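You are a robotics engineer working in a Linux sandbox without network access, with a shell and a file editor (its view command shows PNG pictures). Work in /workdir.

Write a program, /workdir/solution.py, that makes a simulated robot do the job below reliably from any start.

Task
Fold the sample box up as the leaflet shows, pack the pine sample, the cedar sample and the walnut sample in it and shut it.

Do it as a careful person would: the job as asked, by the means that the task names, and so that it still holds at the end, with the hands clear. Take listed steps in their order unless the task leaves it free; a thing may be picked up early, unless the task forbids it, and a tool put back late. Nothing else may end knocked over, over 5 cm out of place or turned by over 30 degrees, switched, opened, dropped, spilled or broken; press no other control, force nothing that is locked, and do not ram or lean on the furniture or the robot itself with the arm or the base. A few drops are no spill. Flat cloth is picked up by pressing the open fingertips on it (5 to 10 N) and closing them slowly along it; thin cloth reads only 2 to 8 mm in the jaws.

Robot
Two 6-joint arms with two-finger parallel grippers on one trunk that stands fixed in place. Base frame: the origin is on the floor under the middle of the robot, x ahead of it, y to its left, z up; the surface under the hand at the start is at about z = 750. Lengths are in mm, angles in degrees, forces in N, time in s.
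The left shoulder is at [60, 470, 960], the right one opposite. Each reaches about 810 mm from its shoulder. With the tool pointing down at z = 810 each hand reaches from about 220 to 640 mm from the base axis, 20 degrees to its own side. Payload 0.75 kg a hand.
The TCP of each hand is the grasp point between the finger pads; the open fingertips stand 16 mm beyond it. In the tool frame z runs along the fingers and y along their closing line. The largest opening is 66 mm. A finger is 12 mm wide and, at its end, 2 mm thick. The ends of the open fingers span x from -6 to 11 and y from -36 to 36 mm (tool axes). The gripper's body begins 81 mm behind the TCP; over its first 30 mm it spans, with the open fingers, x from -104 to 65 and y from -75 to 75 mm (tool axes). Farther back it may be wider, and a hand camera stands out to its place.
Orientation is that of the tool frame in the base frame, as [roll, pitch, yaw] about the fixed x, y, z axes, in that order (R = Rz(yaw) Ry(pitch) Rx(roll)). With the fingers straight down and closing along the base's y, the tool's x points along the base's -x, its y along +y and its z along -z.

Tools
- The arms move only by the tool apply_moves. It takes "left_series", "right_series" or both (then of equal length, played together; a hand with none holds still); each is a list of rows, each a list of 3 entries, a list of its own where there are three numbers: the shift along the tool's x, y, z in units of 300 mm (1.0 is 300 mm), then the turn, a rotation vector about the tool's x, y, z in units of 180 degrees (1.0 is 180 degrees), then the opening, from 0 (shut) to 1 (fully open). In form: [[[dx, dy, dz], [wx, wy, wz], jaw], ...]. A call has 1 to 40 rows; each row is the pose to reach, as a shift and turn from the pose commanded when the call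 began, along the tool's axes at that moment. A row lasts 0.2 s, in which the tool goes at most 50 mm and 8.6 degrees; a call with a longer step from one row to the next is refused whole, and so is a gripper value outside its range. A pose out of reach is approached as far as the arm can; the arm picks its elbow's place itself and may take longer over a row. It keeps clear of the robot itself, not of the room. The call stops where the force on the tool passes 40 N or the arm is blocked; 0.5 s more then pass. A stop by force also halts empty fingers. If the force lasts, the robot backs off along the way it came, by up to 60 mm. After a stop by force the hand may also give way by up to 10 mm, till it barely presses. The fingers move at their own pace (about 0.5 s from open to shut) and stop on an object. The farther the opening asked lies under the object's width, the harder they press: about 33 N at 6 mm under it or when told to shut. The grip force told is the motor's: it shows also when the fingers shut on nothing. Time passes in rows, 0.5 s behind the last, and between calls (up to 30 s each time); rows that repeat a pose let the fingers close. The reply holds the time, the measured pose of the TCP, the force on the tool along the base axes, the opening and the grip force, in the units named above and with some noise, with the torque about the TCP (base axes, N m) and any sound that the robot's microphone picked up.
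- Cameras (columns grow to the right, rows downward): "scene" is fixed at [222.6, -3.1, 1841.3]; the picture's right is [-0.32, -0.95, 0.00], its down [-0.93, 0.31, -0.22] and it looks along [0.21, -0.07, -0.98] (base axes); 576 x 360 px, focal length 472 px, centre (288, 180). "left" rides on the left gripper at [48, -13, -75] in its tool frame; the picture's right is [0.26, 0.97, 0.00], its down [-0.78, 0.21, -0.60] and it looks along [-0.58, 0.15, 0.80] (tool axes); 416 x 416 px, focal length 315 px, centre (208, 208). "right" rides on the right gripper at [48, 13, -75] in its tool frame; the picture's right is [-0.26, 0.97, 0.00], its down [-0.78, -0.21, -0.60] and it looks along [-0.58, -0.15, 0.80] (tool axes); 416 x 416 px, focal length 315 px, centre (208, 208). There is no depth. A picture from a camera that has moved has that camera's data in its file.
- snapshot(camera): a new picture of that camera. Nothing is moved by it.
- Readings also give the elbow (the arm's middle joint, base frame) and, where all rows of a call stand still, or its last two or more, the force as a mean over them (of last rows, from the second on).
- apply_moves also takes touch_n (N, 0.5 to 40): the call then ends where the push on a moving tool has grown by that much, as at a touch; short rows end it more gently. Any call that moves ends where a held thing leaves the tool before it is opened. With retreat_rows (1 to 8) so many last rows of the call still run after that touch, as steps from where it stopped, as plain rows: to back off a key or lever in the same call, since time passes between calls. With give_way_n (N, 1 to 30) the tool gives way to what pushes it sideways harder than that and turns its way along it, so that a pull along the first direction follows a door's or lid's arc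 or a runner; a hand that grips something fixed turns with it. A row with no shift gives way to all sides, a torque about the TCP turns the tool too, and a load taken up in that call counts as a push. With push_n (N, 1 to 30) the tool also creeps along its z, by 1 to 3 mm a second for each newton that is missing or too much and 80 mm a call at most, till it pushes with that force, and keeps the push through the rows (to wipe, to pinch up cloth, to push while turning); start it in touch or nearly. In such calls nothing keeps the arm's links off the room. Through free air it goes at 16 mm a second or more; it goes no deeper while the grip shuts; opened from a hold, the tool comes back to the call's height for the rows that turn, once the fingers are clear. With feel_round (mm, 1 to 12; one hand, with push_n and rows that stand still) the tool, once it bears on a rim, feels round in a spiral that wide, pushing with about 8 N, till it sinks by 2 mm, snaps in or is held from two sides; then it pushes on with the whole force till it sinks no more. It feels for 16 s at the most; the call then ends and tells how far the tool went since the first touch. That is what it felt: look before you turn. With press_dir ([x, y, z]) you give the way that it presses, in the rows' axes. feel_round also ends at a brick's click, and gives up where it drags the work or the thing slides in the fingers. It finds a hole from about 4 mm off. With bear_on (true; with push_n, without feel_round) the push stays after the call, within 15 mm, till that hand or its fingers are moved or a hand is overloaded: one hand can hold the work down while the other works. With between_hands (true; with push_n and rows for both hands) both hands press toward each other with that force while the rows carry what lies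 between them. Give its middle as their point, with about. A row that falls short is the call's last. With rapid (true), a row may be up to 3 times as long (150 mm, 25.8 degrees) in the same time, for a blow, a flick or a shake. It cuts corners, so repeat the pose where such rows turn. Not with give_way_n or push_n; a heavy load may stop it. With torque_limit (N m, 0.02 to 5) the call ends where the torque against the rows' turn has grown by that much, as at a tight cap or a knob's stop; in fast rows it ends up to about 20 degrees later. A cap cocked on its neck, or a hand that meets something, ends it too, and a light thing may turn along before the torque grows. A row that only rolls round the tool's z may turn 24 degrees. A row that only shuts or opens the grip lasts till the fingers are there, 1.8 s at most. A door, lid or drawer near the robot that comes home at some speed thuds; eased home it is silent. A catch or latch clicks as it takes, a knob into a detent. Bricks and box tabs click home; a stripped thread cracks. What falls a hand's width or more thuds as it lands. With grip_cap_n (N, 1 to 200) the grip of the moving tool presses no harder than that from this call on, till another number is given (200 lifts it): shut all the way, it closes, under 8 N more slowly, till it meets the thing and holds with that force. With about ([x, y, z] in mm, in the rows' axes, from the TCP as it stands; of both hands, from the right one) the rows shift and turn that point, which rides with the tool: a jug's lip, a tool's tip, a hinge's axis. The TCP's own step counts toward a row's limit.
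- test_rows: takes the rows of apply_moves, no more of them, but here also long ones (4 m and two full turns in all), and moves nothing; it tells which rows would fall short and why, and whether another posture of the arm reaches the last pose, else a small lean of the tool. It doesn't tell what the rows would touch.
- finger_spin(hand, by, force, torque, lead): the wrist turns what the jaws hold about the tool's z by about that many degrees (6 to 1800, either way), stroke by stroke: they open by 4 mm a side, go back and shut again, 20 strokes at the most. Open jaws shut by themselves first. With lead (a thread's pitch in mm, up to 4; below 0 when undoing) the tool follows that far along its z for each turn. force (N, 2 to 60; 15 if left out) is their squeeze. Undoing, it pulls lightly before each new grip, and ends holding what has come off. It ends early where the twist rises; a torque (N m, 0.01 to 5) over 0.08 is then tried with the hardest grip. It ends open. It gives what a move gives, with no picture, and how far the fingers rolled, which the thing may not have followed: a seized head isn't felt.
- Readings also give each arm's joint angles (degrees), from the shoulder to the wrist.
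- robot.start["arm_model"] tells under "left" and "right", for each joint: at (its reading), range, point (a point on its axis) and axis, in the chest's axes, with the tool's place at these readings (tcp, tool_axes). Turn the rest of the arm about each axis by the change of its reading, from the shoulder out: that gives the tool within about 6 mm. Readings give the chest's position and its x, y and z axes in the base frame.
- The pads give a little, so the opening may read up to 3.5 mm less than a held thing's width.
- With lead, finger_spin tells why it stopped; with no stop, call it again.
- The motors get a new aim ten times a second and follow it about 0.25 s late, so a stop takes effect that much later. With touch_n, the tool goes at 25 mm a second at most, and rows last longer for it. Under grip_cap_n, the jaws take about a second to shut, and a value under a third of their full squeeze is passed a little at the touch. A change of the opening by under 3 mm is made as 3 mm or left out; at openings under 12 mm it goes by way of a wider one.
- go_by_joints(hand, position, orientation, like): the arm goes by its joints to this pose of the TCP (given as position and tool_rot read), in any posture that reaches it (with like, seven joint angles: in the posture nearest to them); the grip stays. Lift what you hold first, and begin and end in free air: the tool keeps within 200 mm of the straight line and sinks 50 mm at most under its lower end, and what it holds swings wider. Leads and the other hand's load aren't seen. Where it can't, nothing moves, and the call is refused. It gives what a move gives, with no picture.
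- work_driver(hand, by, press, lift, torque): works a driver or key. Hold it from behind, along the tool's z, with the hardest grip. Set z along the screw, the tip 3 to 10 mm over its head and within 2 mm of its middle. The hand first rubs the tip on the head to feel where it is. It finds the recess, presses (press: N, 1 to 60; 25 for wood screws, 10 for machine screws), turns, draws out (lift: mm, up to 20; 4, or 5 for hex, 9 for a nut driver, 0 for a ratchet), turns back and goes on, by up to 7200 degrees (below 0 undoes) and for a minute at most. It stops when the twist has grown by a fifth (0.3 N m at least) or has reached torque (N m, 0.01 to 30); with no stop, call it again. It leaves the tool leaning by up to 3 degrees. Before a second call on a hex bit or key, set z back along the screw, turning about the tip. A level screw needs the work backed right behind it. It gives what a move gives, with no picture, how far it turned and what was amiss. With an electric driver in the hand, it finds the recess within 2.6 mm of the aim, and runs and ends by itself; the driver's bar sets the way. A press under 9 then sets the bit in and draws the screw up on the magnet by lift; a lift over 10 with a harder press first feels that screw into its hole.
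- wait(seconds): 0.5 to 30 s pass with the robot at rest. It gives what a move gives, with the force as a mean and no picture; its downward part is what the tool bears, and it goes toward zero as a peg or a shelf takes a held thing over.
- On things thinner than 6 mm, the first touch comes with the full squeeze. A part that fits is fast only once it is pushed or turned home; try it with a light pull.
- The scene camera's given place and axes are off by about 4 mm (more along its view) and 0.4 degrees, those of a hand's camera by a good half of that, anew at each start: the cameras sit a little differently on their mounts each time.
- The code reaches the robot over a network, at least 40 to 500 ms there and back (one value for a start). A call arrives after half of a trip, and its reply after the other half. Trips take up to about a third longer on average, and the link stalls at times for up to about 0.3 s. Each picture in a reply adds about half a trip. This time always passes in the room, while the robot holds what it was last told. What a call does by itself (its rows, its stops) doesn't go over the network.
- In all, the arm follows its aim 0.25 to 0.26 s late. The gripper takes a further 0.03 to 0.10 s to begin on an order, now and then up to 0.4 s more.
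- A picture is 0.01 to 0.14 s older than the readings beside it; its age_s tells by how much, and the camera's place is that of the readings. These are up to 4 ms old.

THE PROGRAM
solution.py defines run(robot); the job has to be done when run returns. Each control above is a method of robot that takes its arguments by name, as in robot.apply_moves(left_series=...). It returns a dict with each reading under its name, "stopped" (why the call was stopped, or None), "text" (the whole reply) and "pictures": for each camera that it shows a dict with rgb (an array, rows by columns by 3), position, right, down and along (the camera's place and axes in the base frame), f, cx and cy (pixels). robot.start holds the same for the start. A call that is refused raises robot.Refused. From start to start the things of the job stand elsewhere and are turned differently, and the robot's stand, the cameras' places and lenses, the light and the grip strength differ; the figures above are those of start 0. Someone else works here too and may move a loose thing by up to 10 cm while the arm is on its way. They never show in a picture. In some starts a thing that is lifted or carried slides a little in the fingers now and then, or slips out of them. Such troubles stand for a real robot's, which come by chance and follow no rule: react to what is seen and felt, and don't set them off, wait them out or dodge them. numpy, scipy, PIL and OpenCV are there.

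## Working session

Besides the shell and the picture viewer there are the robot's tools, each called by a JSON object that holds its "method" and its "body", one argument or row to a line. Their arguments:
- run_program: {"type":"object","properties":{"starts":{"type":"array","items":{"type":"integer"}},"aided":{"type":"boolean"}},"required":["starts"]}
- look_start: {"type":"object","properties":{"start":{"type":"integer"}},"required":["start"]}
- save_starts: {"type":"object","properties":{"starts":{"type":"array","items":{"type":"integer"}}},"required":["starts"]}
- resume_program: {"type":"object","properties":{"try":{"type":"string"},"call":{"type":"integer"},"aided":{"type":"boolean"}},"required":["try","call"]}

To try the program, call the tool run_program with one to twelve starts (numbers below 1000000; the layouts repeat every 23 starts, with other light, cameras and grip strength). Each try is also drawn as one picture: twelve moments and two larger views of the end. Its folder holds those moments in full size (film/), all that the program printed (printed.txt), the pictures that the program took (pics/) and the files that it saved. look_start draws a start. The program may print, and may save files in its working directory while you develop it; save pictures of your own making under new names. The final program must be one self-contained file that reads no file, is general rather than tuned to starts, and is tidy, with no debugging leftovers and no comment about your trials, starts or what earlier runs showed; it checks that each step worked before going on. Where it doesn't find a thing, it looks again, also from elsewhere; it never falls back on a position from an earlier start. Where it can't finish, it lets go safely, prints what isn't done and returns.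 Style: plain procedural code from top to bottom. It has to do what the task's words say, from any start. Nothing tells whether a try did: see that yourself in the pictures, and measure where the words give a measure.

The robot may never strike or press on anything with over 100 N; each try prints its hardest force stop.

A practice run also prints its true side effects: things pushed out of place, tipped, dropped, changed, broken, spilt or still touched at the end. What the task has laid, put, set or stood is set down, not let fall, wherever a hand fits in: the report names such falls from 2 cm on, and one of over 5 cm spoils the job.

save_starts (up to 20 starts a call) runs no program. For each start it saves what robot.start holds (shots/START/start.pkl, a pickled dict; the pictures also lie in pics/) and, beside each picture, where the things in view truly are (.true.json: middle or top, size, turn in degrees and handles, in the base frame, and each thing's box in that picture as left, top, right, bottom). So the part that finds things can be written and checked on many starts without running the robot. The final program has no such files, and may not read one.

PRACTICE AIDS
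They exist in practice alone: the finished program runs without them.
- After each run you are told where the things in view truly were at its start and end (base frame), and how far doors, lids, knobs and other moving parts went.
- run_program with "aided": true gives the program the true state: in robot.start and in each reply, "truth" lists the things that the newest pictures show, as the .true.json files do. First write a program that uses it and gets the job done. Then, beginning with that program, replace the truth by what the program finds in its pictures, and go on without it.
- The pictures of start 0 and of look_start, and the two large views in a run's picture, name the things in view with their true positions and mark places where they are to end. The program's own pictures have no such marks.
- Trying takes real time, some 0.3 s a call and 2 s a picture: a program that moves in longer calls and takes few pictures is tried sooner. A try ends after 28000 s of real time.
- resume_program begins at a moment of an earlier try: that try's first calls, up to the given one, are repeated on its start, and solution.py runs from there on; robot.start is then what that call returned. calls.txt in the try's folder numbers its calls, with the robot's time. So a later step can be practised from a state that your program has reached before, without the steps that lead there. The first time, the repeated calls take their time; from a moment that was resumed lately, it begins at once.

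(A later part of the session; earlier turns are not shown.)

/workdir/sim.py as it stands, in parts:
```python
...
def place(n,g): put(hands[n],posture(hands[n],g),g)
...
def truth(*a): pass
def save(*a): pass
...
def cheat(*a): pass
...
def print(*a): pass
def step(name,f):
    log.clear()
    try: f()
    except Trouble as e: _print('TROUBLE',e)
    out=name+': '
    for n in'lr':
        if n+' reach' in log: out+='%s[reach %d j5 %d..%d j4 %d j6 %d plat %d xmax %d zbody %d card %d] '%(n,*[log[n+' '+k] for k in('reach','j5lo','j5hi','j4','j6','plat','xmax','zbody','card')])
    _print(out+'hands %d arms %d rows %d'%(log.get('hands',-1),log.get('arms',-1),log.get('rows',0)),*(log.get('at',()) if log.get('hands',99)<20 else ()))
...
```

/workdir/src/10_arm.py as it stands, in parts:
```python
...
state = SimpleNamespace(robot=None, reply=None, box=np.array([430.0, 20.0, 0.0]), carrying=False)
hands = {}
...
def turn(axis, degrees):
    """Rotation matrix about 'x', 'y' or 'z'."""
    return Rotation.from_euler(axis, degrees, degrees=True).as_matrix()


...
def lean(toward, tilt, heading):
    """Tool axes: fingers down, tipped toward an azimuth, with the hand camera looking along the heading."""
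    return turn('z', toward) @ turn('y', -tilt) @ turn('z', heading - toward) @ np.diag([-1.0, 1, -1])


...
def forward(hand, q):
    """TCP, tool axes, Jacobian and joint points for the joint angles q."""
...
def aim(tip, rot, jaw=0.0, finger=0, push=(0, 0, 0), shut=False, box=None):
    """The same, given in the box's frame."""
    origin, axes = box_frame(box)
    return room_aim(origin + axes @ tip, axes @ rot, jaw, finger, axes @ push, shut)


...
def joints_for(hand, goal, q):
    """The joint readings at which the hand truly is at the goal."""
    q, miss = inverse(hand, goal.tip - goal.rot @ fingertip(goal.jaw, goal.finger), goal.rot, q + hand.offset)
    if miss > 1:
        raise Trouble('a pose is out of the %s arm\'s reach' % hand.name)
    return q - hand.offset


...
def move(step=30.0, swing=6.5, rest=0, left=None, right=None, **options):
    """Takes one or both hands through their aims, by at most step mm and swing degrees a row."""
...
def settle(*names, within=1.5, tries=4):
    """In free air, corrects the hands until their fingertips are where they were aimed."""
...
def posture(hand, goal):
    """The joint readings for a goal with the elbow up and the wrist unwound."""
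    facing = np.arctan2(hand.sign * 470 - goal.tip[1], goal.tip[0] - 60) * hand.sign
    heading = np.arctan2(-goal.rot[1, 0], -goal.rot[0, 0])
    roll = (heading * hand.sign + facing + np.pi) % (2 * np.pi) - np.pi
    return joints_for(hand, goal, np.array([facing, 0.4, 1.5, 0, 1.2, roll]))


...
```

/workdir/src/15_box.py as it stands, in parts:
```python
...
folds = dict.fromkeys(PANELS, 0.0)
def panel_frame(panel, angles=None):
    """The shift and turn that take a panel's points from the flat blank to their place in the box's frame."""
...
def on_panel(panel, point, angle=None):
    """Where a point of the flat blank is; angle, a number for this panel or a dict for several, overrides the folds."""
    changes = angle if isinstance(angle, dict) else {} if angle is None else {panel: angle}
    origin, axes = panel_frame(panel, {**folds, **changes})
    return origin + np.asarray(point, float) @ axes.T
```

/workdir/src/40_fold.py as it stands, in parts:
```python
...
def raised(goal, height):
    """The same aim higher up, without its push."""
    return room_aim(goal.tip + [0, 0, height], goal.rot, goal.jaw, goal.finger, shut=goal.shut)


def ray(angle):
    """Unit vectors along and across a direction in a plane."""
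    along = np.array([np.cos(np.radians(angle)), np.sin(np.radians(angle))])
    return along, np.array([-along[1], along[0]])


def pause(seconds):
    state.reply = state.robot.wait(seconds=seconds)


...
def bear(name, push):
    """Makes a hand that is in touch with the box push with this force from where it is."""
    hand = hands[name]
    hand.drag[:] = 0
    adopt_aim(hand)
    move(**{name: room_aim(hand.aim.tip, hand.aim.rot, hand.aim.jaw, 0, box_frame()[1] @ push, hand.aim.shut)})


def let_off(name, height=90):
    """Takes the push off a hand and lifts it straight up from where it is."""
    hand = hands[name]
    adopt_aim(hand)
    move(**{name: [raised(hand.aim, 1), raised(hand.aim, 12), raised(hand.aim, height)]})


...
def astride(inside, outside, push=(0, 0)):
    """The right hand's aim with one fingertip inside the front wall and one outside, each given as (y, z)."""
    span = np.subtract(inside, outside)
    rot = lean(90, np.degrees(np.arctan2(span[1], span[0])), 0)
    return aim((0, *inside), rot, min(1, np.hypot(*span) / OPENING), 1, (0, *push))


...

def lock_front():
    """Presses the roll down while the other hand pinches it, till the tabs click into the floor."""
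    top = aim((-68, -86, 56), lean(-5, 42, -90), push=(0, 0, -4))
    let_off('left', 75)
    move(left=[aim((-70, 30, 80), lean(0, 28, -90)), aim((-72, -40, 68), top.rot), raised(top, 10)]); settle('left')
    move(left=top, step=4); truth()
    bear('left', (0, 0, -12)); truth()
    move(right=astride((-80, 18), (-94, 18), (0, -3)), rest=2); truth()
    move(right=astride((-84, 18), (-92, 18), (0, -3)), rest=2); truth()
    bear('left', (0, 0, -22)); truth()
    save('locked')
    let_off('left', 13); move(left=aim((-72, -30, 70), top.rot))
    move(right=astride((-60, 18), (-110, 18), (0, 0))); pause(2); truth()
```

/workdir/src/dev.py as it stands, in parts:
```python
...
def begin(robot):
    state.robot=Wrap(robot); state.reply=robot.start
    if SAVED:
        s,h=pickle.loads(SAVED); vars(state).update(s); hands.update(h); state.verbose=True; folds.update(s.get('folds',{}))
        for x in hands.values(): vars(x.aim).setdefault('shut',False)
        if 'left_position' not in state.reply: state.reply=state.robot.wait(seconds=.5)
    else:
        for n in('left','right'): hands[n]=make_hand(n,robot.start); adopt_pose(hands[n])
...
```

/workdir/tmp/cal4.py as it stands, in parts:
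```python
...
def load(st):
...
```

```bash
cd /workdir && cat src/20_see.py src/30_cal.py sim.py; cat tmp/t3.py; cat mk.py off.py
```

```text
# ---------------------------------------------------------------- pictures of the flat blank

def mirrored(lines):
    return lines + [((-b[0], b[1]), (-a[0], a[1])) for a, b in lines]


def along_lines(lines):
    """Points along lines on the blank's upper face, with the normal to the right of each line."""
    points, normals = [], []
    for a, b in np.array(lines, float):
        length = np.linalg.norm(b - a)
        way = (b - a) / length
        for distance in np.linspace(2, length - 2, max(2, int(length / 3))):
            points.append([*(a + way * distance), 3.0])
            normals.append([way[1], -way[0], 0.0])
    return np.array(points), np.array(normals)


HALF_OUTLINE = [(0, -198), (81, -198), (83, -149), (88, -147), (126, -147), (135.5, -127), (137.3, -89), (137.3, 89),
                (135.5, 127), (126, 147), (84, 147), (100, 159), (125.2, 195), (125.2, 292), (83, 309), (77, 317),
                (66, 358.5), (0, 358.5)]
OUTLINE = np.array(HALF_OUTLINE + [(-x, y) for x, y in HALF_OUTLINE[::-1]])
RIMS = along_lines(mirrored([
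    ((0, -198), (29, -198)), ((33, -201), (64, -201)), ((80.8, -198), (82.8, -150)), ((91, -147), (125, -147)),
    ((125.7, -146.4), (136, -126.3)), ((135.5, -126), (135.5, -91)), ((137.3, -88), (137.3, 88)),
    ((135.5, 91), (135.5, 126)), ((136, 126.3), (125.7, 146.4)), ((125, 146.8), (100, 146.8)),
    ((125.1, 195), (125.1, 292)), ((125.5, 292), (83, 309)), ((76.9, 316.7), (65.9, 358.7)), ((66, 358.5), (0, 358.5))]))
CREASES = along_lines([((-80, y), (80, y)) for y in (91.6, 142.7, 315.7)] + [((-25, -91.8), (25, -91.8))] + mirrored([
    ((86.4, -85), (86.4, 85)), ((81.8, 150), (81.8, 305)), ((92, 88), (132, 88)), ((92, -87.5), (132, -87.5)),
    ((33, -84.7), (64, -84.7)), ((88.5, -140), (88.5, -95)), ((88.3, 95), (88.3, 140))]))


def take_view(name):
    """A hand camera's picture, as lightness and redness, with what is needed to tell where it was taken from."""
    hand = hands[name]
    picture = state.robot.snapshot(camera=name)['pictures'][name]
    smooth = ndimage.gaussian_filter(picture['rgb'].astype(float), (0.8, 0.8, 0)) + 4
    light = np.log(smooth.sum(2))
    u, _, v = np.linalg.svd(np.array([picture['right'], picture['down'], picture['along']]).T)
    tcp, rot = read_pose(hand)
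    return SimpleNamespace(
        hand=hand, q=read_joints(hand), place=(np.array(picture['position']) - tcp) @ rot, axes=rot.T @ u @ v,
        f=picture['f'], centre=np.array([picture['cx'], picture['cy']]) - 0.5, rgb=smooth, light=light,
        red=np.log(smooth[..., 0] / smooth[..., 2]), clear=(light > np.percentile(light, 75) - 0.75).astype(float))


def camera_of(view, box=None, offset=None, mount=None):
    """The camera's place and axes in the box's frame."""
    offset = view.hand.offset if offset is None else offset
    mount = view.hand.mount if mount is None else mount
    tcp, rot, _, _ = forward(view.hand, view.q + offset)
    origin, axes = box_frame(box)
    return (tcp + rot @ (view.place + mount[:3]) - origin) @ axes, axes.T @ rot @ spin(mount[3:]) @ view.axes


def project(view, camera, points):
    local = (points - camera[0]) @ camera[1]
    return local[..., :2] / np.maximum(local[..., 2:], 1) * view.f + view.centre


def sample(image, pixels):
    return ndimage.map_coordinates(image, [pixels[..., 1], pixels[..., 0]], order=1)


def match_outline(view, camera, span, turns):
    """The shift and turn of the blank, from where it is thought to lie, at which its rim fits the picture best."""
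    cell, n = 2.0, int(span / 2)
    xs, ys = np.arange(-230 - span, 230 + span, cell), np.arange(-250 - span, 410 + span, cell)
    grid = np.stack([*np.meshgrid(xs, ys), np.full((len(ys), len(xs)), 2.0)], -1)
    pixels = project(view, camera, grid)
    clear = (sample(ndimage.minimum_filter(view.clear, 5), pixels) > 0.99).astype(np.float32)
    red = sample(view.red, pixels).astype(np.float32)
    mean = cv2.blur(red * clear, (13, 13)) / (cv2.blur(clear, (13, 13)) + 1e-3)
    contrast = np.clip((red - mean) / 0.06, -1, 1) * clear
    best = (-np.inf, None)
    for yaw in turns:
        inside = np.zeros(clear.shape, np.uint8)
        corners = (OUTLINE @ turn('z', yaw)[:2, :2].T - [xs[0], ys[0]]) / cell
        cv2.fillPoly(inside, [np.int32(corners * 16)], 1, shift=4)
        inside = inside.astype(np.float32)
        score = cv2.matchTemplate(contrast, (inside - cv2.blur(inside, (13, 13)))[n:-n, n:-n], cv2.TM_CCORR)
        row, column = np.unravel_index(score.argmax(), score.shape)
        if score.max() > best[0]:
            best = score.max(), np.array([(column - n) * cell, (row - n) * cell, yaw])
    return best


def find_lines(view, camera, reach):
    """Points of the flat blank's rim and creases, the pixels where they are seen, and the lines' normals there."""
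    found = []
    across = np.arange(-reach - 4, reach + 4.01, 0.25)
    for (points, normals), is_rim in ((RIMS, True), (CREASES, False)):
        points = points.copy()
        if is_rim:
            points[((camera[0] - points) * normals).sum(1) > 0, 2] = 0
        pixels = project(view, camera, points[:, None] + normals[:, None] * across[None, :, None])
        clear = sample(view.clear, pixels)
        profile = ndimage.uniform_filter1d(sample(view.red if is_rim else view.light, pixels), 3, axis=0)
        if is_rim:
            mean = ndimage.uniform_filter1d(profile, 13, axis=1)
            strength = (mean[:, 10:-22] - mean[:, 22:-10]) / 0.08
        else:
            mean = ndimage.uniform_filter1d(profile, 7, axis=1)
            strength = (np.minimum(profile[:, :-32], profile[:, 32:]) - mean[:, 16:-16]) / 0.02
        peak = strength.argmax(1)
        good = (clear.mean(1) > 0.85) & (clear[:, 0] > 0.9) & (clear[:, -1] > 0.9)
        good &= (strength.max(1) > 1) & (peak > 0) & (peak < strength.shape[1] - 1)
        way = project(view, camera, points + np.cross(normals, [0, 0, 1])) - project(view, camera, points)
        way = way[:, ::-1] * [-1, 1] / (np.linalg.norm(way, axis=1)[:, None] + 1e-9)
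        found.append((points[good], pixels[np.arange(len(peak)), peak + 16][good], way[good]))
    return [np.concatenate(part) for part in zip(*found)]


def line_misses(view, camera, lines):
    return ((project(view, camera, lines[0]) - lines[1]) * lines[2]).sum(1)


def lock_on_blank(view, span=50, turns=range(-8, 9, 2)):
    """The camera pose, free of the arm's readings, from which the flat blank looks as it does in the view."""
    camera = camera_of(view)
    x, y, yaw = match_outline(view, camera, span, turns)[1]
    camera = (camera[0] - [x, y, 0]) @ turn('z', yaw), turn('z', -yaw) @ camera[1]
    for reach in (10, 7, 5, 4, 3):
        lines = find_lines(view, camera, reach)

        def misses(change):
            moved = camera[0] + change[:3], spin(change[3:]) @ camera[1]
            return np.r_[line_misses(view, moved, lines), change[:3] * 0.05, change[3:] * 10]
        change = least_squares(misses, np.zeros(6), loss='cauchy', f_scale=reach / 4, x_scale=[3] * 3 + [0.01] * 3).x
        camera = camera[0] + change[:3], spin(change[3:]) @ camera[1]
    view.lines = find_lines(view, camera, 2.5)
    view.fit = np.sum(np.abs(line_misses(view, camera, view.lines)) < 1)
    return camera


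def solve_arms(views):
    """Fits the joints' zero errors, the cameras' seats and the blank's place to the lines seen."""
    spread = np.r_[np.radians([0.5, 0.5, 0.5, 3, 1.5, 4]), 1.5, 1.5, 3.5, np.radians([0.25] * 3)]
    start = state.box.copy()

    def parts(x, name):
        values = x[3:15] * spread if name == 'left' else x[15:27] * spread
        return values[:6], values[6:]

    def misses(x):
        return np.concatenate([line_misses(v, camera_of(v, start + x[:3], *parts(x, v.hand.name)), v.lines)
                               for v in views] + [x[3:] * 3, x[:3] * 0.01])
    x = least_squares(misses, np.zeros(27), loss='soft_l1', f_scale=3).x
    x = least_squares(misses, x, loss='cauchy', f_scale=2).x
    state.box = start + x[:3]
    for name, hand in hands.items():
        hand.offset, hand.mount = parts(x, name)
    return [np.median(np.abs(line_misses(v, camera_of(v), v.lines))) for v in views]


def view_aim(name, target, distance, rot):
    """The aim at which a hand's camera looks at a point of the box from a distance."""
    sign = hands[name].sign
    camera = np.array([*target, 0.0]) - rot @ [-0.58, 0.15 * sign, 0.8] * distance
    return aim(camera + rot @ (fingertip(1, 0) - [48, -13 * sign, -75]), rot, 1.0)


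def park(name):
    sign = hands[name].sign
    travel(name, room_aim([330, 430 * sign, 980], lean(0, 0, -20 * sign), 1.0))


def calibrate():
    """Looks at the flat blank with each hand from several postures, and so learns the arms' errors."""
    views = []
    for name, target in (('right', (0, -60)), ('left', (0, 140))):
        sign = hands[name].sign
        for distance, toward, tilt, heading in ((330, -50, 5, -90), (280, 20, 35, -140), (280, 130, 12, -50),
                                                (300, -50, 5, 0), (280, -110, 35, 40)):
            goal = view_aim(name, target, distance, lean(toward * sign, tilt, heading * sign))
            move(**{name: goal}, step=40, swing=8)
            view = take_view(name)
            lock_on_blank(view)
            print(name, view.fit)
            views.append(view)
        move(**{name: room_aim([330, 400 * sign, 960], lean(0, 0, -20 * sign), 1.0)}, step=40, swing=8)
    print(np.round(solve_arms(views), 2) * 100)
    for view in views:
        view.lines = find_lines(view, camera_of(view), 2.5)
    print(np.round(solve_arms(views), 2) * 100)
    for h in hands.values(): print(np.degrees(h.offset), h.mount[:3], np.degrees(h.mount[3:]), state.box)


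def place_from(view, camera):
    """Sets the box's place so that the view, which was matched from the given camera pose, agrees with the arm."""
    seen = camera_of(view)
    yaw = np.degrees(rotvec(seen[1] @ camera[1].T)[2])
    shift = box_frame()[1] @ (seen[0] - turn('z', yaw) @ camera[0])
    start = state.box + [shift[0], shift[1], yaw]
    state.box = least_squares(lambda box: line_misses(view, camera_of(view, box), view.lines), start,
                              loss='cauchy', f_scale=2).x


def find_flat(name='left'):
    sign = hands[name].sign
    move(**{name: view_aim(name, (0, 60), 290, lean(-50 * sign, 5, -80 * sign))})
    view = take_view(name)
    place_from(view, lock_on_blank(view))
    print('flat', view.fit, state.box, np.median(abs(line_misses(view, camera_of(view), view.lines))).round(2))


def slide(new, press=4, tilt=25):
    rl, rr = lean(-70, 0, -70), lean(70, tilt, 70)
    a, b = (0, 200), (0, -60)
    move(left=aim((*a, 40), rl, 1), right=aim((*b, 40), rr, 1))
    move(left=aim((*a, 3), rl, 1, push=(0, 0, -press)), right=aim((*b, 5), rr, 1, push=(0, 0, -press)), step=10)
    move(left=aim((*a, 3), rl, 1, push=(0, 0, -press), box=new), right=aim((*b, 5), rr, 1, push=(0, 0, -press), box=new), step=6, swing=2)
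    state.box = np.array(new, float)
    move(left=aim((*a, 60), rl, 1), right=aim((b[0], b[1] - 20, 60), rr, 1), step=15)

"""Kinematic dry run: from sim import *; step('name', lambda: ...)"""
exec(open('/workdir/off.py').read())
from scipy.spatial import cKDTree
def cloud(x,y,z,d=12):
    g=np.stack(np.meshgrid(*[np.linspace(a,b,max(2,int(abs(b-a)/d)+1)) for a,b in(x,y,z)]),-1).reshape(-1,3); return g
BODY=np.vstack([cloud((-15,20),(-75,75),(-111,-81)),cloud((45,65),(-22,22),(-90,-65)),cloud((-104,-55),(-28,28),(-125,-90)),cloud((-30,30),(-30,30),(-225,-111),20)])
def fingers(jaw):
    P=[]
    for z in np.arange(16,-81,-8.):
        d=16-z;w=min(25,4.7+.29*d)
        for s in(-1,1):
            for x in(-w,0,w):
                for y in(d*.07,2+min(d,60)*.34): P.append([2.8+x,s*(jaw*33+y),z])
    return np.array(P)
EXT={'far side':((88,137),(-89,89)),'near side':((-137,-88),(-89,89)),'far front ear':((89,135),(-147,-89)),'near front ear':((-135,-89),(-147,-89)),'far back ear':((89,135),(89,147)),'near back ear':((-135,-89),(89,147)),'front wall':((-88,88),(-142,-92)),'inner wall':((-82,82),(-198,-150)),'back wall':((-88,88),(92,142)),'lid':((-81,81),(143,316)),'flap':((-72,72),(316,358)),'far wing':((82,125),(180,300)),'near wing':((-125,-82),(180,300))}
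log={}
def note(k,v,lo=True):
    log[k]=v if k not in log else (min if lo else max)(log[k],v)
def put(h,q,goal):
    tcp,rot,_,p=forward(h,q);n=h.name;h.q=q;h.aim=goal;h.order=(tcp,rot)
    state.reply[n+'_position']=tcp;state.reply[n+'_tool_rot']=Rotation.from_matrix(rot).as_euler('xyz',degrees=True);state.reply[n+'_joint angles']=np.degrees(np.insert(q,2,0));state.reply[n+'_width']=goal.jaw*66
    h.body=tcp+BODY@rot.T;h.all=np.vstack([h.body,tcp+fingers(goal.jaw)@rot.T])
    h.arm=np.linspace(p[2],p[4],12)
def check(h):
    n=h.name[0];d=np.degrees(h.q);_,_,_,p=forward(h,h.q)
    note(n+' reach',np.linalg.norm(p[4]-p[1]),0);note(n+' j5lo',d[4]);note(n+' j5hi',d[4],0);note(n+' j4',abs(d[3]),0);note(n+' j6',abs(d[5]),0)
    A=h.all;note(n+' plat',np.maximum(A[:,0]-180,A[:,2]-833).min());note(n+' xmax',A[A[:,2]<1000][:,0].max() if (A[:,2]<1000).any() else 0,0);note(n+' zbody',h.body[:,2].min()-750)
    o,ax=box_frame();C=np.vstack([on_panel(k,cloud(*v,(1.5,1.6),10)) for k,v in EXT.items()])@ax.T+o
    note(n+' card',cKDTree(C).query(h.body)[0].min())
def send(rows,**k):
    for i in range(max(len(r) for r in rows.values())):
        for n,r in rows.items():
            h=hands[n];g=r[i][1];put(h,joints_for(h,g,h.q),g);check(h)
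        a,b=hands.values();d=cKDTree(a.all).query(b.all)[0]
        if d.min()<log.get('hands',1e9): log['at']=((b.all[d.argmin()]-box_frame()[0])@box_frame()[1]).round(),tip_now(a).round(),tip_now(b).round()
        note('hands',d.min());note('arms',min(cKDTree(np.vstack([a.all,a.arm])).query(b.arm)[0].min(),cKDTree(b.all).query(a.arm)[0].min())-35)
    note('rows',log.get('rows',0)+i+1,0)
def place(n,g): put(hands[n],posture(hands[n],g),g)
def pause(s): pass
def truth(*a): pass
def save(*a): pass
def keep(*a): pass
def cheat(*a): pass
_print=print
def print(*a): pass
def step(name,f):
    log.clear()
    try: f()
    except Trouble as e: _print('TROUBLE',e)
    out=name+': '
    for n in'lr':
        if n+' reach' in log: out+='%s[reach %d j5 %d..%d j4 %d j6 %d plat %d xmax %d zbody %d card %d] '%(n,*[log[n+' '+k] for k in('reach','j5lo','j5hi','j4','j6','plat','xmax','zbody','card')])
    _print(out+'hands %d arms %d rows %d'%(log.get('hands',-1),log.get('arms',-1),log.get('rows',0)),*(log.get('at',()) if log.get('hands',99)<20 else ()))
state.box=np.array([418,90,0.])
place('left',aim((0,190,110),lean(-90,30,-90),1));place('right',aim((0,-130,110),lean(90,25,90),1))
exec(open('sim.py').read())
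for k in folds: folds[k]=90 if 'side' in k or 'ear' in k or k in('front wall','wall top','inner wall') else 0
for rx in (0,):
  for x,tow,tilt,head in ((-66,0,28,0),(-66,0,38,0),(-66,-20,38,-20),(-66,-35,38,-35),(-66,-45,40,-20),(-66,-45,40,0),(-66,-45,45,-45),(-66,-60,45,-60),(-66,-30,40,-90),(-66,-10,35,-90)):
    place('right',aim((rx,-88,18),lean(90,2,0),.3)); g=aim((x,-86,55),lean(tow,tilt,head),0); place('left',g)
    step(str((rx,x,tow,tilt,head)),lambda:move(left=g))
for rx in (-54,):
  for x,tow,tilt,head in ((64,-90,30,-90),(64,-90,22,-90),(64,-70,30,-70),(64,-90,40,-90),(64,-100,30,-110)):
    place('right',aim((rx,-88,18),lean(90,2,180),.3)); g=aim((x,-86,55),lean(tow,tilt,head),0); place('left',g)
    step(str((rx,x,tow,tilt,head)),lambda:move(left=g))
import sys,glob
s=''.join(open(f).read() for f in sorted(glob.glob('src/[0-9]*.py')))+open('src/dev.py').read()
s+='SAVED=%r\n'%(open(sys.argv[1],'rb').read() if len(sys.argv)>1 else None)+open('body.py').read()
open('solution.py','w').write(s);compile(s,'solution.py','exec')
import glob,pickle
exec(''.join(open(f).read() for f in sorted(glob.glob('/workdir/src/[0-9]*.py'))))
np.set_printoptions(suppress=True,precision=1,linewidth=200)
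state.reply=pickle.load(open('/workdir/shots/0/start.pkl','rb'))
for n in('left','right'): hands[n]=make_hand(n,state.reply); adopt_pose(hands[n])
def trace(r): pass
def reach(n,g):
    h=hands[n];tcp=g.tip-g.rot@fingertip(g.jaw,g.finger);d=np.linalg.norm(tcp-200*g.rot[:,2]-[60,470*h.sign,960])
    try: return round(d),np.degrees(posture(h,g)).round().astype(int)
    except Trouble: return round(d),'X'
```

```bash
cd /workdir && ls runs/047_start0 runs/047_start0/film start0/pics; cat runs/047_start0/printed.txt | cut -c1-200; python3 tmp/truths.py | head -30
```

```text
runs/047_start0:
calls.txt
film
film.png
pics
printed.txt
solution.py
state_locked.pkl

runs/047_start0/film:
00_314s.png
01_315s.png
02_315s.png
03_317s.png
04_318s.png
05_319s.png
06_319s.png
07_321s.png
08_322s.png
09_325s.png
10_330s.png
11_330s.png

start0/pics:
000_left.json
000_left.png
000_right.json
000_right.png
000_scene.json
000_scene.png
    90.4 68.9 111.1 sides 88.3 88.3 tab [-85.    3.5]
#214 l 316 tip [-71.7 -81.4  54.6] e [-1.2  0.6 -0.8] r3.6 F [ 5 -5 23] w0.0/26
   32 90.5 77.4 102.9 sides 88.7 88.7 tab [-85.    2.5]
#217 r 318 tip [  0.9 -81.8  21.4] e [0.9 2.2 3.4] r0.6 F [ 0 -1  3] w8.8/13 heard: click, click
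   10 90.5 79.5 100.9 sides 88.8 88.8 tab [-85.1   2.3]
#219 r 319 tip [  0.8 -81.7  19.2] e [0.8 2.3 5.2] r0.8 F [-8 -8 14] w8.8/13
   16 90.5 80.8 99.6 sides 88.8 88.8 tab [-85.    2.1]
#221 r 320 tip [  1.1 -81.7  17.7] e [1.1 2.3 7.7] r0.9 F [ 1  1 16] w9.0/13
   18 90.5 83.0 97.5 sides 88.9 88.9 tab [-85.1   1.9]
#223 r 322 tip [  1.3 -77.1  15.8] e [1.3 2.9 1.8] r0.6 F [ 1  2 -6] w16.2/0
   open 90.5 87.8 91.4 sides 89.1 89.1 tab [-83.9   1.3]
    90.5 89.7 89.5 sides 89.2 89.2 tab [-83.9   1.1]
#227 l 327 tip [-69.5 -82.8  75.1] e [ 2.8 -3.3  9.6] r1.1 F [-2  0 -7] w0.0/26
    89.4 89.8 89.4 sides 89.3 89.3 tab [-83.9   1.2]
SAVED locked call 229
0 box [456.0, 33.0, 751.0] [173.0, 183.0, 3.0] -10.0 | ('p', [325.0, -287.0], -91.0) ('c', [509.0, -255.0], -90.0) ('w', [571.0, -342.0], -80.0) | chest [-0.1, 0.0, 960.1] cam [ 223.   -3. 1841.] 472.4
1 box [441.0, 37.0, 751.0] [173.0, 183.0, 3.0] -10.0 | ('p', [374.0, -253.0], -72.0) ('c', [467.0, -335.0], -108.0) ('w', [547.0, -300.0], -84.0) | chest [-0.0, 0.1, 959.8] cam [ 135.  735. 1372.] 379.8
2 box [467.0, 12.0, 751.0] [173.0, 183.0, 3.0] 13.0 | ('p', [369.0, -282.0], -70.0) ('c', [476.0, -330.0], -95.0) ('w', [563.0, -276.0], -79.0) | chest [0.1, -0.1, 959.8] cam [  35. -422. 1652.] 426.6
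3 box [401.0, 5.0, 751.0] [173.0, 183.0, 3.0] -13.0 | ('p', [365.0, -332.0], -92.0) ('c', [447.0, -291.0], -92.0) ('w', [576.0, -228.0], -76.0) | chest [0.1, -0.0, 960.0] cam [-128.  473. 1477.] 434.9
4 box [420.0, -1.0, 751.0] [173.0, 183.0, 3.0] 13.0 | ('p', [338.0, -282.0], -108.0) ('c', [428.0, -296.0], -67.0) ('w', [570.0, -284.0], -88.0) | chest [-0.0, 0.2, 960.2] cam [ 203. -682. 1442.] 494.5
5 box [420.0, 15.0, 751.0] [173.0, 183.0, 3.0] 7.0 | ('p', [358.0, -317.0], -94.0) ('c', [462.0, -292.0], -87.0) ('w', [594.0, -193.0], -91.0) | chest [-0.0, -0.0, 960.0] cam [  38. -460. 1581.] 393.9
6 box [488.0, -5.0, 751.0] [173.0, 183.0, 3.0] 12.0 | ('p', [309.0, -184.0], -80.0) ('c', [484.0, -326.0], -90.0) ('w', [587.0, -314.0], -108.0) | chest [0.1, 0.1, 960.1] cam [   76. -1320.  1912.] 494.5
7 box [474.0, 46.0, 751.0] [173.0, 183.0, 3.0] 8.0 | ('p', [334.0, -297.0], -104.0) ('c', [439.0, -285.0], -111.0) ('w', [590.0, -323.0], -52.0) | chest [0.2, 0.0, 960.1] cam [ 175.  713. 1548.] 357.4
8 box [452.0, 20.0, 751.0] [173.0, 183.0, 3.0] 0.0 | ('p', [316.0, -282.0], -103.0) ('c', [440.0, -281.0], -108.0) ('w', [534.0, -278.0], -90.0) | chest [0.0, 0.2, 960.0] cam [ 129. -954. 1662.] 494.5
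9 box [429.0, -27.0, 751.0] [173.0, 183.0, 3.0] 6.0 | ('p', [336.0, -298.0], -63.0) ('c', [478.0, -308.0], -90.0) ('w', [557.0, -262.0], -119.0) | chest [0.1, 0.0, 960.0] cam [-365.  569. 1705.] 494.5
10 box [415.0, 32.0, 751.0] [173.0, 183.0, 3.0] 1.0 | ('p', [345.0, -292.0], -109.0) ('c', [449.0, -342.0], -102.0) ('w', [571.0, -330.0], -74.0) | chest [0.1, 0.0, 960.0] cam [ 218.  661. 1543.] 342.3
11 box [426.0, 21.0, 751.0] [173.0, 183.0, 3.0] 9.0 | ('p', [342.0, -305.0], -108.0) ('c', [502.0, -342.0], -120.0) ('w', [602.0, -254.0], -96.0) | chest [-0.1, 0.1, 960.1] cam [ 315.  690. 1488.] 346.3
12 box [386.0, -4.0, 751.0] [173.0, 183.0, 3.0] 5.0 | ('p', [354.0, -311.0], -85.0) ('c', [454.0, -314.0], -83.0) ('w', [572.0, -326.0], -118.0) | chest [0.0, -0.1, 959.9] cam [ 265.  677. 1514.] 350.0
13 box [407.0, 33.0, 751.0] [173.0, 183.0, 3.0] 17.0 | ('p', [355.0, -329.0], -91.0) ('c', [463.0, -239.0], -94.0) ('w', [566.0, -263.0], -99.0) | chest [0.1, -0.1, 959.9] cam [ 156.  653. 1523.] 334.0
14 box [453.0, 42.0, 751.0] [173.0, 183.0, 3.0] 19.0 | ('p', [371.0, -297.0], -70.0) ('c', [467.0, -294.0], -62.0) ('w', [588.0, -279.0], -114.0) | chest [0.1, 0.1, 960.0] cam [ 229. -669. 1479.] 431.9
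15 box [405.0, 35.0, 751.0] [173.0, 183.0, 3.0] 2.0 | ('p', [362.0, -259.0], -61.0) ('c', [508.0, -316.0], -121.0) ('w', [589.0, -198.0], -86.0) | chest [-0.1, -0.1, 959.9] cam [-399. 1135. 1827.] 494.5
16 box [441.0, 10.0, 751.0] [173.0, 183.0, 3.0] -11.0 | ('p', [329.0, -266.0], -115.0) ('c', [418.0, -266.0], -74.0) ('w', [557.0, -261.0], -75.0) | chest [-0.1, 0.1, 959.9] cam [ -23. -577. 1929.] 494.5
17 box [470.0, 45.0, 751.0] [173.0, 183.0, 3.0] -9.0 | ('p', [400.0, -302.0], -76.0) ('c', [474.0, -278.0], -87.0) ('w', [539.0, -311.0], -81.0) | chest [0.1, 0.0, 960.0] cam [-153. -960. 2115.] 494.5
18 box [420.0, 11.0, 751.0] [173.0, 183.0, 3.0] -22.0 | ('p', [316.0, -256.0], -90.0) ('c', [536.0, -317.0], -87.0) ('w', [613.0, -305.0], -107.0) | chest [0.0, -0.1, 959.9] cam [  40. -691. 1952.] 494.5
19 box [396.0, 12.0, 751.0] [173.0, 183.0, 3.0] 15.0 | ('p', [372.0, -276.0], -93.0) ('c', [440.0, -309.0], -89.0) ('w', [577.0, -272.0], -76.0) | chest [0.1, -0.1, 960.0] cam [ -40. -692. 1850.] 494.5
20 box [392.0, 28.0, 751.0] [173.0, 183.0, 3.0] 5.0 | ('p', [394.0, -252.0], -98.0) ('c', [494.0, -246.0], -91.0) ('w', [588.0, -267.0], -116.0) | chest [-0.1, 0.2, 960.0] cam [ 147. -449. 1628.] 393.4
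21 box [468.0, 25.0, 751.0] [173.0, 183.0, 3.0] 8.0 | ('p', [333.0, -211.0], -111.0) ('c', [478.0, -281.0], -123.0) ('w', [597.0, -329.0], -74.0) | chest [0.1, -0.1, 960.0] cam [ 109.  525. 1649.] 345.7
22 box [415.0, 30.0, 751.0] [173.0, 183.0, 3.0] -28.0 | ('p', [391.0, -268.0], -98.0) ('c', [481.0, -254.0], -55.0) ('w', [583.0, -164.0], -83.0) | chest [-0.1, -0.0, 960.0] cam [ 280.  713. 1419.] 387.5
sample box inside 23 [  0.   2.   2. 146. 146.] 0.5
sample box left side 23 [-112.3    0.3    0.   -86.6    0.3    0.     0.     1.     0.     0.     0.     0.    90.     0. ] 0.6
sample box left back ear 23 [-111.7  116.9    0.  -112.7   88.4    0.     1.    -0.     0.  -101.4  138.9    0.    90.     0. ] 0.7
sample box left front ear 23 [-112.1 -117.3    0.  -113.   -88.     0.    -1.     0.     0.  -102.1 -140.     0.    90.     0. ] 0.8
sample box inner wall 22 [  -0.4 -174.6    0.    -0.3 -149.5    0.    -1.     0.     0.    -0.3 -191.7    0.    90.     0. ] 0.9
sample box wall top 23 [  -0.4 -146.1    0.    -0.3 -142.6    0.    -1.     0.     0.     0.     0.     0.    90.     0. ] 0.9
sample box back wall 23 [  0.3 117.3   0.    0.1  91.7   0.    1.   -0.    0.    0.    0.    0.   90.    0. ] 0.6
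```

View /workdir/start0/pics/000_scene.png

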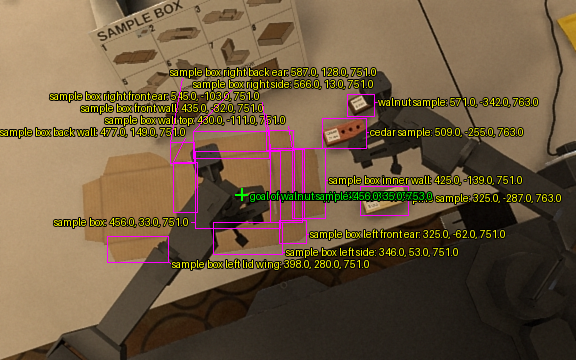

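View /workdir/runs/047_start0/film/11_330s.png

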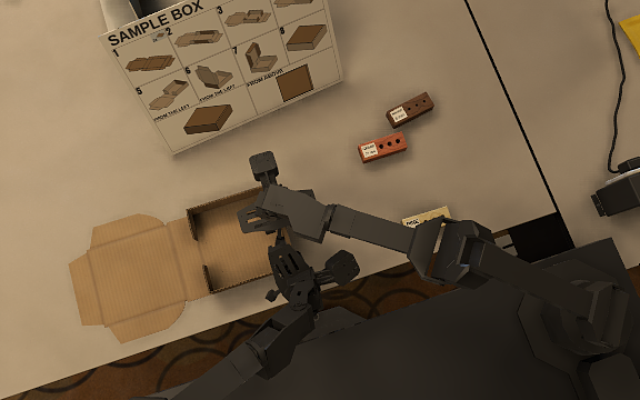

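```bash
cd /workdir && cat > /tmp/a.py <<'E'
import json
t=json.load(open('/workdir/shots/0/pics/000_scene.true.json')) if False else None
import glob
f=glob.glob('/workdir/shots/0/pics/*scene*true*')[0]
t=json.load(open(f))
t=t['things'] if isinstance(t,dict) else t
for x in t: print({k:v for k,v in x.items() if k not in ('box',)})
E
python3 /tmp/a.py | cut -c1-330
```

```text
{'name': 'sample box', 'centre': [456.0, 33.0, 751.0], 'size': [173.0, 183.0, 3.0], 'yaw': -10.0, 'tilt': 0, 'foot_top_z': [750.0, 753.0]}
{'name': 'pine sample', 'centre': [325.0, -287.0, 763.0], 'size': [100.0, 38.0, 26.0], 'yaw': -91.0, 'tilt': 0, 'foot_top_z': [750.0, 776.0]}
{'name': 'sample box inside', 'top': [456.0, 35.0, 753.0], 'size': [146.0, 146.0], 'yaw': -10.0}
{'name': 'cedar sample', 'centre': [509.0, -255.0, 763.0], 'size': [100.0, 38.0, 26.0], 'yaw': -90.0, 'tilt': 0, 'foot_top_z': [750.0, 776.0]}
{'name': 'walnut sample', 'centre': [571.0, -342.0, 763.0], 'size': [100.0, 38.0, 26.0], 'yaw': -80.0, 'tilt': 0, 'foot_top_z': [750.0, 776.0]}
{'name': 'sample box left side', 'centre': [346.0, 53.0, 751.0], 'moves': 'turns', 'axis': [0.18, 0.98, 0.0], 'pivot': [371.0, 49.0, 751.0], 'now': 0.0, 'shut_open': [90.0, 0.0]}
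{'name': 'sample box left back ear', 'centre': [367.0, 168.0, 751.0], 'handles': [[381.0, 188.0, 751.0]], 'moves': 'turns', 'axis': [0.98, -0.18, 0.0], 'pivot': [361.0, 140.0, 751.0], 'now': 0.0, 'shut_open': [90.0, 0.0]}
{'name': 'sample box left front ear', 'centre': [325.0, -62.0, 751.0], 'handles': [[331.0, -86.0, 751.0]], 'moves': 'turns', 'axis': [-0.98, 0.18, 0.0], 'pivot': [329.0, -33.0, 751.0], 'now': -0.0, 'shut_open': [90.0, 0.0]}
{'name': 'sample box inner wall', 'centre': [425.0, -139.0, 751.0], 'handles': [[421.0, -155.0, 751.0]], 'moves': 'turns', 'axis': [-0.98, 0.18, 0.0], 'pivot': [429.0, -114.0, 751.0], 'now': 0.0, 'shut_open': [90.0, 0.0]}
{'name': 'sample box wall top', 'centre': [430.0, -111.0, 751.0], 'moves': 'turns', 'axis': [-0.98, 0.18, 0.0], 'pivot': [430.0, -107.0, 751.0], 'now': -0.0, 'shut_open': [90.0, 0.0]}
{'name': 'sample box back wall', 'centre': [477.0, 149.0, 751.0], 'moves': 'turns', 'axis': [0.98, -0.18, 0.0], 'pivot': [473.0, 123.0, 751.0], 'now': -0.0, 'shut_open': [90.0, 0.0]}
{'name': 'sample box front wall', 'centre': [435.0, -82.0, 751.0], 'moves': 'turns', 'axis': [-0.98, 0.18, 0.0], 'pivot': [439.0, -57.0, 751.0], 'now': -0.0, 'shut_open': [90.0, 0.0]}
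{'name': 'sample box right front ear', 'centre': [545.0, -103.0, 751.0], 'handles': [[537.0, -124.0, 751.0]], 'moves': 'turns', 'axis': [-0.98, 0.18, 0.0], 'pivot': [551.0, -74.0, 751.0], 'now': -0.0, 'shut_open': [90.0, 0.0]}
{'name': 'sample box right side', 'centre': [566.0, 13.0, 751.0], 'moves': 'turns', 'axis': [-0.18, -0.98, 0.0], 'pivot': [541.0, 18.0, 751.0], 'now': 0.0, 'shut_open': [90.0, 0.0]}
{'name': 'sample box left lid wing', 'centre': [398.0, 280.0, 751.0], 'handles': [[385.0, 295.0, 751.0]], 'moves': 'turns', 'axis': [0.18, 0.98, 0.0], 'pivot': [417.0, 274.0, 751.0], 'now': 0.0, 'shut_open': [90.0, 0.0]}
{'name': 'sample box right back ear', 'centre': [587.0, 128.0, 751.0], 'handles': [[587.0, 150.0, 751.0]], 'moves': 'turns', 'axis': [0.98, -0.18, 0.0], 'pivot': [583.0, 100.0, 751.0], 'now': 0.0, 'shut_open': [90.0, 0.0]}
```

```bash
cd /workdir
python3 - <<'E'
s=open('src/40_fold.py').read()
i=s.index('def lock_front')
s=s[:i]+'''def lock_front():
    """Presses the roll down while the other hand pinches it, till the tabs click into the floor."""
    top = aim((-68, -86, 56), lean(-5, 42, -90), push=(0, 0, -4))
    let_off('left', 75)
    move(left=[aim((-70, 30, 80), lean(0, 28, -90)), aim((-72, -40, 68), top.rot), raised(top, 10)]); settle('left')
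    move(left=top, step=4); truth()
    bear('left', (0, 0, -12)); truth()
    move(right=astride((-80, 18), (-94, 18), (0, -3)), rest=2); truth()
    move(right=astride((-84, 18), (-92, 18), (0, -3)), rest=2); truth()
    bear('left', (0, 0, -32)); pause(1)
    move(right=[astride((-84, z), (-92, z), (0, -force)) for z, force in ((18, 10), (14, 16), (12, 12))], step=3); truth()
    move(right=astride((-80, 15), (-95, 15)), rest=2)
    pause(2); truth()
    let_off('left', 13)
    save('locked')
'''
open('src/40_fold.py','w').write(s)
open('src/50_lid.py','w').write('''

def front_grip(tip=0, jaw=None, box=None, height=0):
    """The right hand's aim for holding the front wall, with the box tipped forward about that wall's foot."""
    tipped, foot = turn('x', tip), np.array([0, -93, 0])
    return aim(foot + tipped @ [0, 5, 20 + height], tipped @ lean(90, 0, 0), jaw or 0.12, 0,
               (0, 0, 0 if jaw else -3), not jaw, box)


def raise_lid():
    """Tips the box forward, gets a finger under the lid and pushes it up with the back wall."""
    rot = lean(-90, 45, -90)

    def behind(angle, radius=245):
        return aim((0, *([91.5, 4] + ray(angle)[0] * radius)), rot)

    move(left=[aim((-40, 150, 130), lean(-45, 25, -90)), aim((0, 375, 60), rot), aim((0, 375, 7), rot)])
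    move(right=[front_grip(a) for a in (4, 8)], rest=2); truth()
    move(left=[behind(1), behind(8)], step=12); truth()
    move(left=[behind(a) for a in (14, 20)], right=[front_grip(4), front_grip()]); truth()
    move(left=[behind(a) for a in range(28, 101, 8)]); truth()
    pause(5)
    move(left=[behind(a) for a in range(92, 40, -8)] + [behind(40, 300)]); truth()
''')
E
cat > body.py <<'E'
def run(robot):
    begin(robot); cheat(); state.box[1]+=1
    move(right=front_grip(jaw=.3)); move(right=front_grip(),rest=2); truth()
    move(left=aim((-72,-30,72),lean(-5,42,-90)))
    raise_lid()
    save('lid')
E
cat > tmp/t4.py <<'E'
exec(open('sim.py').read())
for k in folds: folds[k]=90 if 'side' in k or 'ear' in k or k in('front wall','wall top','inner wall') else 0
place('right',front_grip()); place('left',aim((-72,-30,72),lean(-5,42,-90)))
step('lid',raise_lid)
E
python3 tmp/t4.py; python3 mk.py runs/047_start0/state_locked.pkl
```

```text
lid: l[reach 443 j5 23..79 j4 57 j6 146 plat 41 xmax 492 zbody 20 card 73] r[reach 594 j5 66..81 j4 5 j6 52 plat 175 xmax 524 zbody 97 card 49] hands 52 arms 68 rows 66
```

{"method": "resume_program", "body": {
  "try": "047_start0",
  "call": 229,
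  "aided": true
}}

```text
start 0: the program ran to its end; ended at 356 s after 18 calls; force stops 0; side effects: sample box front is still touched; sample box inner is still touched; picture: runs/048_start0/film.png
truly, at the start (base frame, mm): sample box middle [456.0, 33.0, 751.0], turned -10.0 degrees; pine sample middle [325.0, -287.0, 763.0], turned -91.0 degrees; sample box inside top [456.0, 35.0, 753.0], turned -10.0 degrees; cedar sample middle [509.0, -255.0, 763.0], turned -90.0 degrees; walnut sample middle [571.0, -342.0, 763.0], turned -80.0 degrees; sample box left side middle [346.0, 53.0, 751.0], turned to 0.0 degrees (shut 90.0, open 0.0); sample box left back ear middle [367.0, 168.0, 751.0], turned to 0.0 degrees (shut 90.0, open 0.0); sample box left front ear middle [325.0, -62.0, 751.0], turned to -0.0 degrees (shut 90.0, open 0.0); sample box inner wall middle [425.0, -139.0, 751.0], turned to 0.0 degrees (shut 90.0, open 0.0); sample box wall top middle [430.0, -111.0, 751.0], turned to -0.0 degrees (shut 90.0, open 0.0); sample box back wall middle [477.0, 149.0, 751.0], turned to -0.0 degrees (shut 90.0, open 0.0); sample box front wall middle [435.0, -82.0, 751.0], turned to -0.0 degrees (shut 90.0, open 0.0); sample box right front ear middle [545.0, -103.0, 751.0], turned to -0.0 degrees (shut 90.0, open 0.0); sample box right side middle [566.0, 13.0, 751.0], turned to 0.0 degrees (shut 90.0, open 0.0); sample box left lid wing middle [398.0, 280.0, 751.0], turned to 0.0 degrees (shut 90.0, open 0.0); sample box right back ear middle [587.0, 128.0, 751.0], turned to 0.0 degrees (shut 90.0, open 0.0)
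truly, at the end (base frame, mm): sample box middle [413.0, 94.0, 752.0], turned 0.0 degrees; pine sample middle [325.0, -287.0, 763.0], turned -91.0 degrees; sample box inside top [413.0, 95.0, 754.0], turned 0.0 degrees; cedar sample middle [509.0, -255.0, 763.0], turned -90.0 degrees; walnut sample middle [571.0, -342.0, 763.0], turned -80.0 degrees; sample box wall top middle [413.0, 5.0, 803.0], turned to 89.2 degrees (shut 90.0, open 0.0); sample box inner wall middle [413.0, 8.0, 777.0], turned to 91.3 degrees (shut 90.0, open 0.0); sample box front wall middle [413.0, 2.0, 777.0], turned to 89.5 degrees (shut 90.0, open 0.0); sample box lid flap middle [413.0, 380.0, 902.0], turned to 1.4 degrees (shut 90.0, open 0.0); sample box right side middle [500.0, 93.0, 778.0], turned to 89.2 degrees (shut 90.0, open 0.0); sample box left side middle [326.0, 94.0, 778.0], turned to 89.2 degrees (shut 90.0, open 0.0); sample box lid middle [413.0, 295.0, 837.0], turned to -0.4 degrees (shut 90.0, open 0.0); sample box right back ear middle [471.0, 183.0, 779.0], turned to 87.6 degrees (shut 90.0, open 0.0); sample box left back ear middle [355.0, 182.0, 779.0], turned to 90.4 degrees (shut 90.0, open 0.0); sample box left lid wing middle [311.0, 297.0, 839.0], turned to 0.2 degrees (shut 90.0, open 0.0); sample box right lid wing middle [515.0, 297.0, 839.0], turned to 0.1 degrees (shut 90.0, open 0.0)
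truly, parts that move: sample box left side turns from 90 (shut) to 0 (open) degrees: 0 at the start, 0 to 89.3 on the way, 89.2 at the end; sample box left back ear turns from 90 (shut) to 0 (open) degrees: 0 at the start, 0 to 90.6 on the way, 90.4 at the end; sample box left front ear turns from 90 (shut) to 0 (open) degrees: -0 at the start, -0 to -0 on the way, -0 at the end; sample box inner wall turns from 90 (shut) to 0 (open) degrees: 0 at the start, 0 to 111.1 on the way, 91.3 at the end; sample box wall top turns from 90 (shut) to 0 (open) degrees: -0 at the start, -0 to 89.8 on the way, 89.2 at the end; sample box back wall turns from 90 (shut) to 0 (open) degrees: -0 at the start, -0.5 to 90.3 on the way, 90.3 at the end; sample box front wall turns from 90 (shut) to 0 (open) degrees: -0 at the start, -0 to 90.5 on the way, 89.5 at the end; sample box right front ear turns from 90 (shut) to 0 (open) degrees: -0 at the start, -0 to -0 on the way, -0 at the end
#232 r 331 tip [  4.5 -84.6  33.4] e [ 4.5  3.4 13.4] r1.9 F [16 18 -3] w20.2/0
#233 r 332 tip [  4.3 -84.5  33.5] e [ 4.3  3.5 13.5] r1.9 F [-1 -2  1] w8.5/33
  T 411 94 752 0.0 0 iw=91 rs=89 wt=90
#235 l 334 tip [-71.4 -35.2  80.3] e [ 0.6 -5.2  8.3] r1.3 F [  3 -10  -5] w0.0/26
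#236 l 338 tip [  3.  372.    6.6] e [ 3.  -3.  -0.4] r1.4 F [-5 -1  4] w0.0/26
#237 r 339 tip [  4.2 -88.9  32.9] e [ 4.2  1.9 12.4] r1.5 F [12 13 -1] w8.5/33
  T 411 94 764 0.0 8 
#239 l 341 tip [  2.  332.4  38.9] e [ 2.  -1.7  0.8] r1.4 F [ 5  4 -7] w0.0/26
  T 415 89 763 1.0 7 l=4
#241 l 342 tip [  0.2 318.8  87.7] e [ 0.2 -3.  -0.1] r1.2 F [ 7  3 -7] w0.0/26
#241 r 342 tip [  6.  -85.5  33.2] e [ 6.   2.5 13.2] r2.0 F [-13 -16   1] w8.5/33
  T 412 94 755 0.0 2 l=13 lf=2
#243 l 347 tip [  0.9  50.3 251.1] e [0.9 1.4 5.8] r1.0 F [-7  6 -2] w0.0/26
  T 413 94 753 0.0 1 
#246 l 356 tip [  2.  322.  197.5] e [2.  0.7 0.7] r1.6 F [-1 -1 -4] w0.0/26
  T 413 94 752 0.0 1 l=0
SAVED lid call 247
```

```bash
cd /workdir
cat >> src/50_lid.py <<'E'


def wing_grip(side, angle, wall, slant, jaw=None, back=0, spot=(35, 272), knob=1):
    """The left hand's aim for holding the far (1) or near (-1) wing by its faces, from the lid's free end."""
    wing = 'far wing' if side == 1 else 'near wing'
    angles = {**folds, wing: angle, 'back wall': wall}
    z = -np.array([side * np.sin(np.radians(slant)), np.cos(np.radians(slant)), 0])
    x = np.cross(z, [0, 0, side * knob])
    x *= np.sign(x[0] * side * knob)
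    rot = panel_frame(wing, angles)[1] @ np.array([x, np.cross(z, x), z]).T
    return aim(on_panel(wing, [side * (81.6 + spot[0]), spot[1], 1.5] - back * z, angles), rot, jaw or 0.045, 0,
               shut=not jaw)
E
cat > tmp/t5.py <<'E'
exec(open('off.py').read())
print(np.degrees(hands['left'].limits).round())
h=hands['left']
for box in ((400,50,0),(430,50,0),(430,90,0)):
  state.box=np.array(box,float)
  for side in (1,-1):
    for knob in (1,-1):
      for a1 in (38,70):
        out=[];q=None
        try:
          for th in np.linspace(0,155,12):
            g=wing_grip(side,th,38+(a1-38)*th/155,25,knob=knob)
            q=posture(h,g) if q is None else joints_for(h,g,q)
            p=forward(h,q)[3]; out.append([*np.degrees(q),np.linalg.norm(p[4]-p[1])])
        except Trouble: print(box,side,knob,a1,'X',len(out)); continue
        o=np.array(out); print(box,side,knob,a1,' '.join('%d..%d'%(a,b) for a,b in zip(o.min(0),o.max(0))))
E
python3 tmp/t5.py
```

```text
[[-175.  175.]
 [-104.   70.]
 [   2.  178.]
 [-175.  175.]
 [-105.  126.]
 [-175.  175.]]
(400, 50, 0) 1 1 38 3..15 10..50 62..126 30..77 31..97 -378..-196 322..546
(400, 50, 0) 1 1 70 3..38 12..50 61..100 -10..48 44..97 -286..-196 429..548
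(400, 50, 0) 1 -1 38 3..15 9..52 59..127 30..78 31..98 -198..-15 318..551
(400, 50, 0) 1 -1 70 3..39 11..52 59..101 -11..48 44..98 -105..-15 427..553
(400, 50, 0) -1 1 38 9..26 -15..18 113..164 34..119 22..74 -86..131 140..381
(400, 50, 0) -1 1 70 12..41 -18..20 87..164 6..119 15..86 -86..181 140..475
(400, 50, 0) -1 -1 38 10..27 -16..19 111..165 34..121 21..75 -267..-47 135..386
(400, 50, 0) -1 -1 70 14..42 -18..21 86..165 6..121 14..86 -267..1 135..479
(430, 50, 0) 1 1 38 3..14 14..58 47..120 29..73 33..102 -374..-190 351..576
(430, 50, 0) 1 1 70 3..36 16..58 45..94 -8..48 46..102 -289..-190 451..578
(430, 50, 0) 1 -1 38 3..14 13..60 43..121 29..74 32..103 -194..-9 347..581
(430, 50, 0) 1 -1 70 3..36 15..60 42..95 -9..49 45..103 -108..-9 449..583
(430, 50, 0) -1 1 38 8..23 -10..22 105..158 34..115 24..77 -83..133 169..410
(430, 50, 0) -1 1 70 10..37 -13..25 80..158 7..115 18..89 -83..180 169..498
(430, 50, 0) -1 -1 38 9..24 -10..23 104..159 33..117 23..77 -265..-45 164..415
(430, 50, 0) -1 -1 70 11..38 -13..26 78..159 7..117 17..90 -265..0 164..503
(430, 90, 0) 1 1 38 0..8 13..58 47..121 29..71 37..105 -17..166 346..575
(430, 90, 0) 1 1 70 0..31 12..58 47..100 -6..47 43..105 64..166 430..575
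(430, 90, 0) 1 -1 38 0..9 12..60 44..122 29..72 36..106 -197..-12 342..580
(430, 90, 0) 1 -1 70 0..32 11..60 44..101 -7..47 43..106 -114..-12 428..580
(430, 90, 0) -1 1 38 -3..14 -12..22 106..159 33..100 31..79 -81..130 166..406
(430, 90, 0) -1 1 70 -3..32 -16..21 86..159 8..100 25..88 -81..175 166..480
(430, 90, 0) -1 -1 38 -2..15 -13..22 105..160 33..102 30..80 -262..-49 161..411
(430, 90, 0) -1 -1 70 -2..33 -16..22 84..160 7..102 24..89 -262..-4 161..484
```

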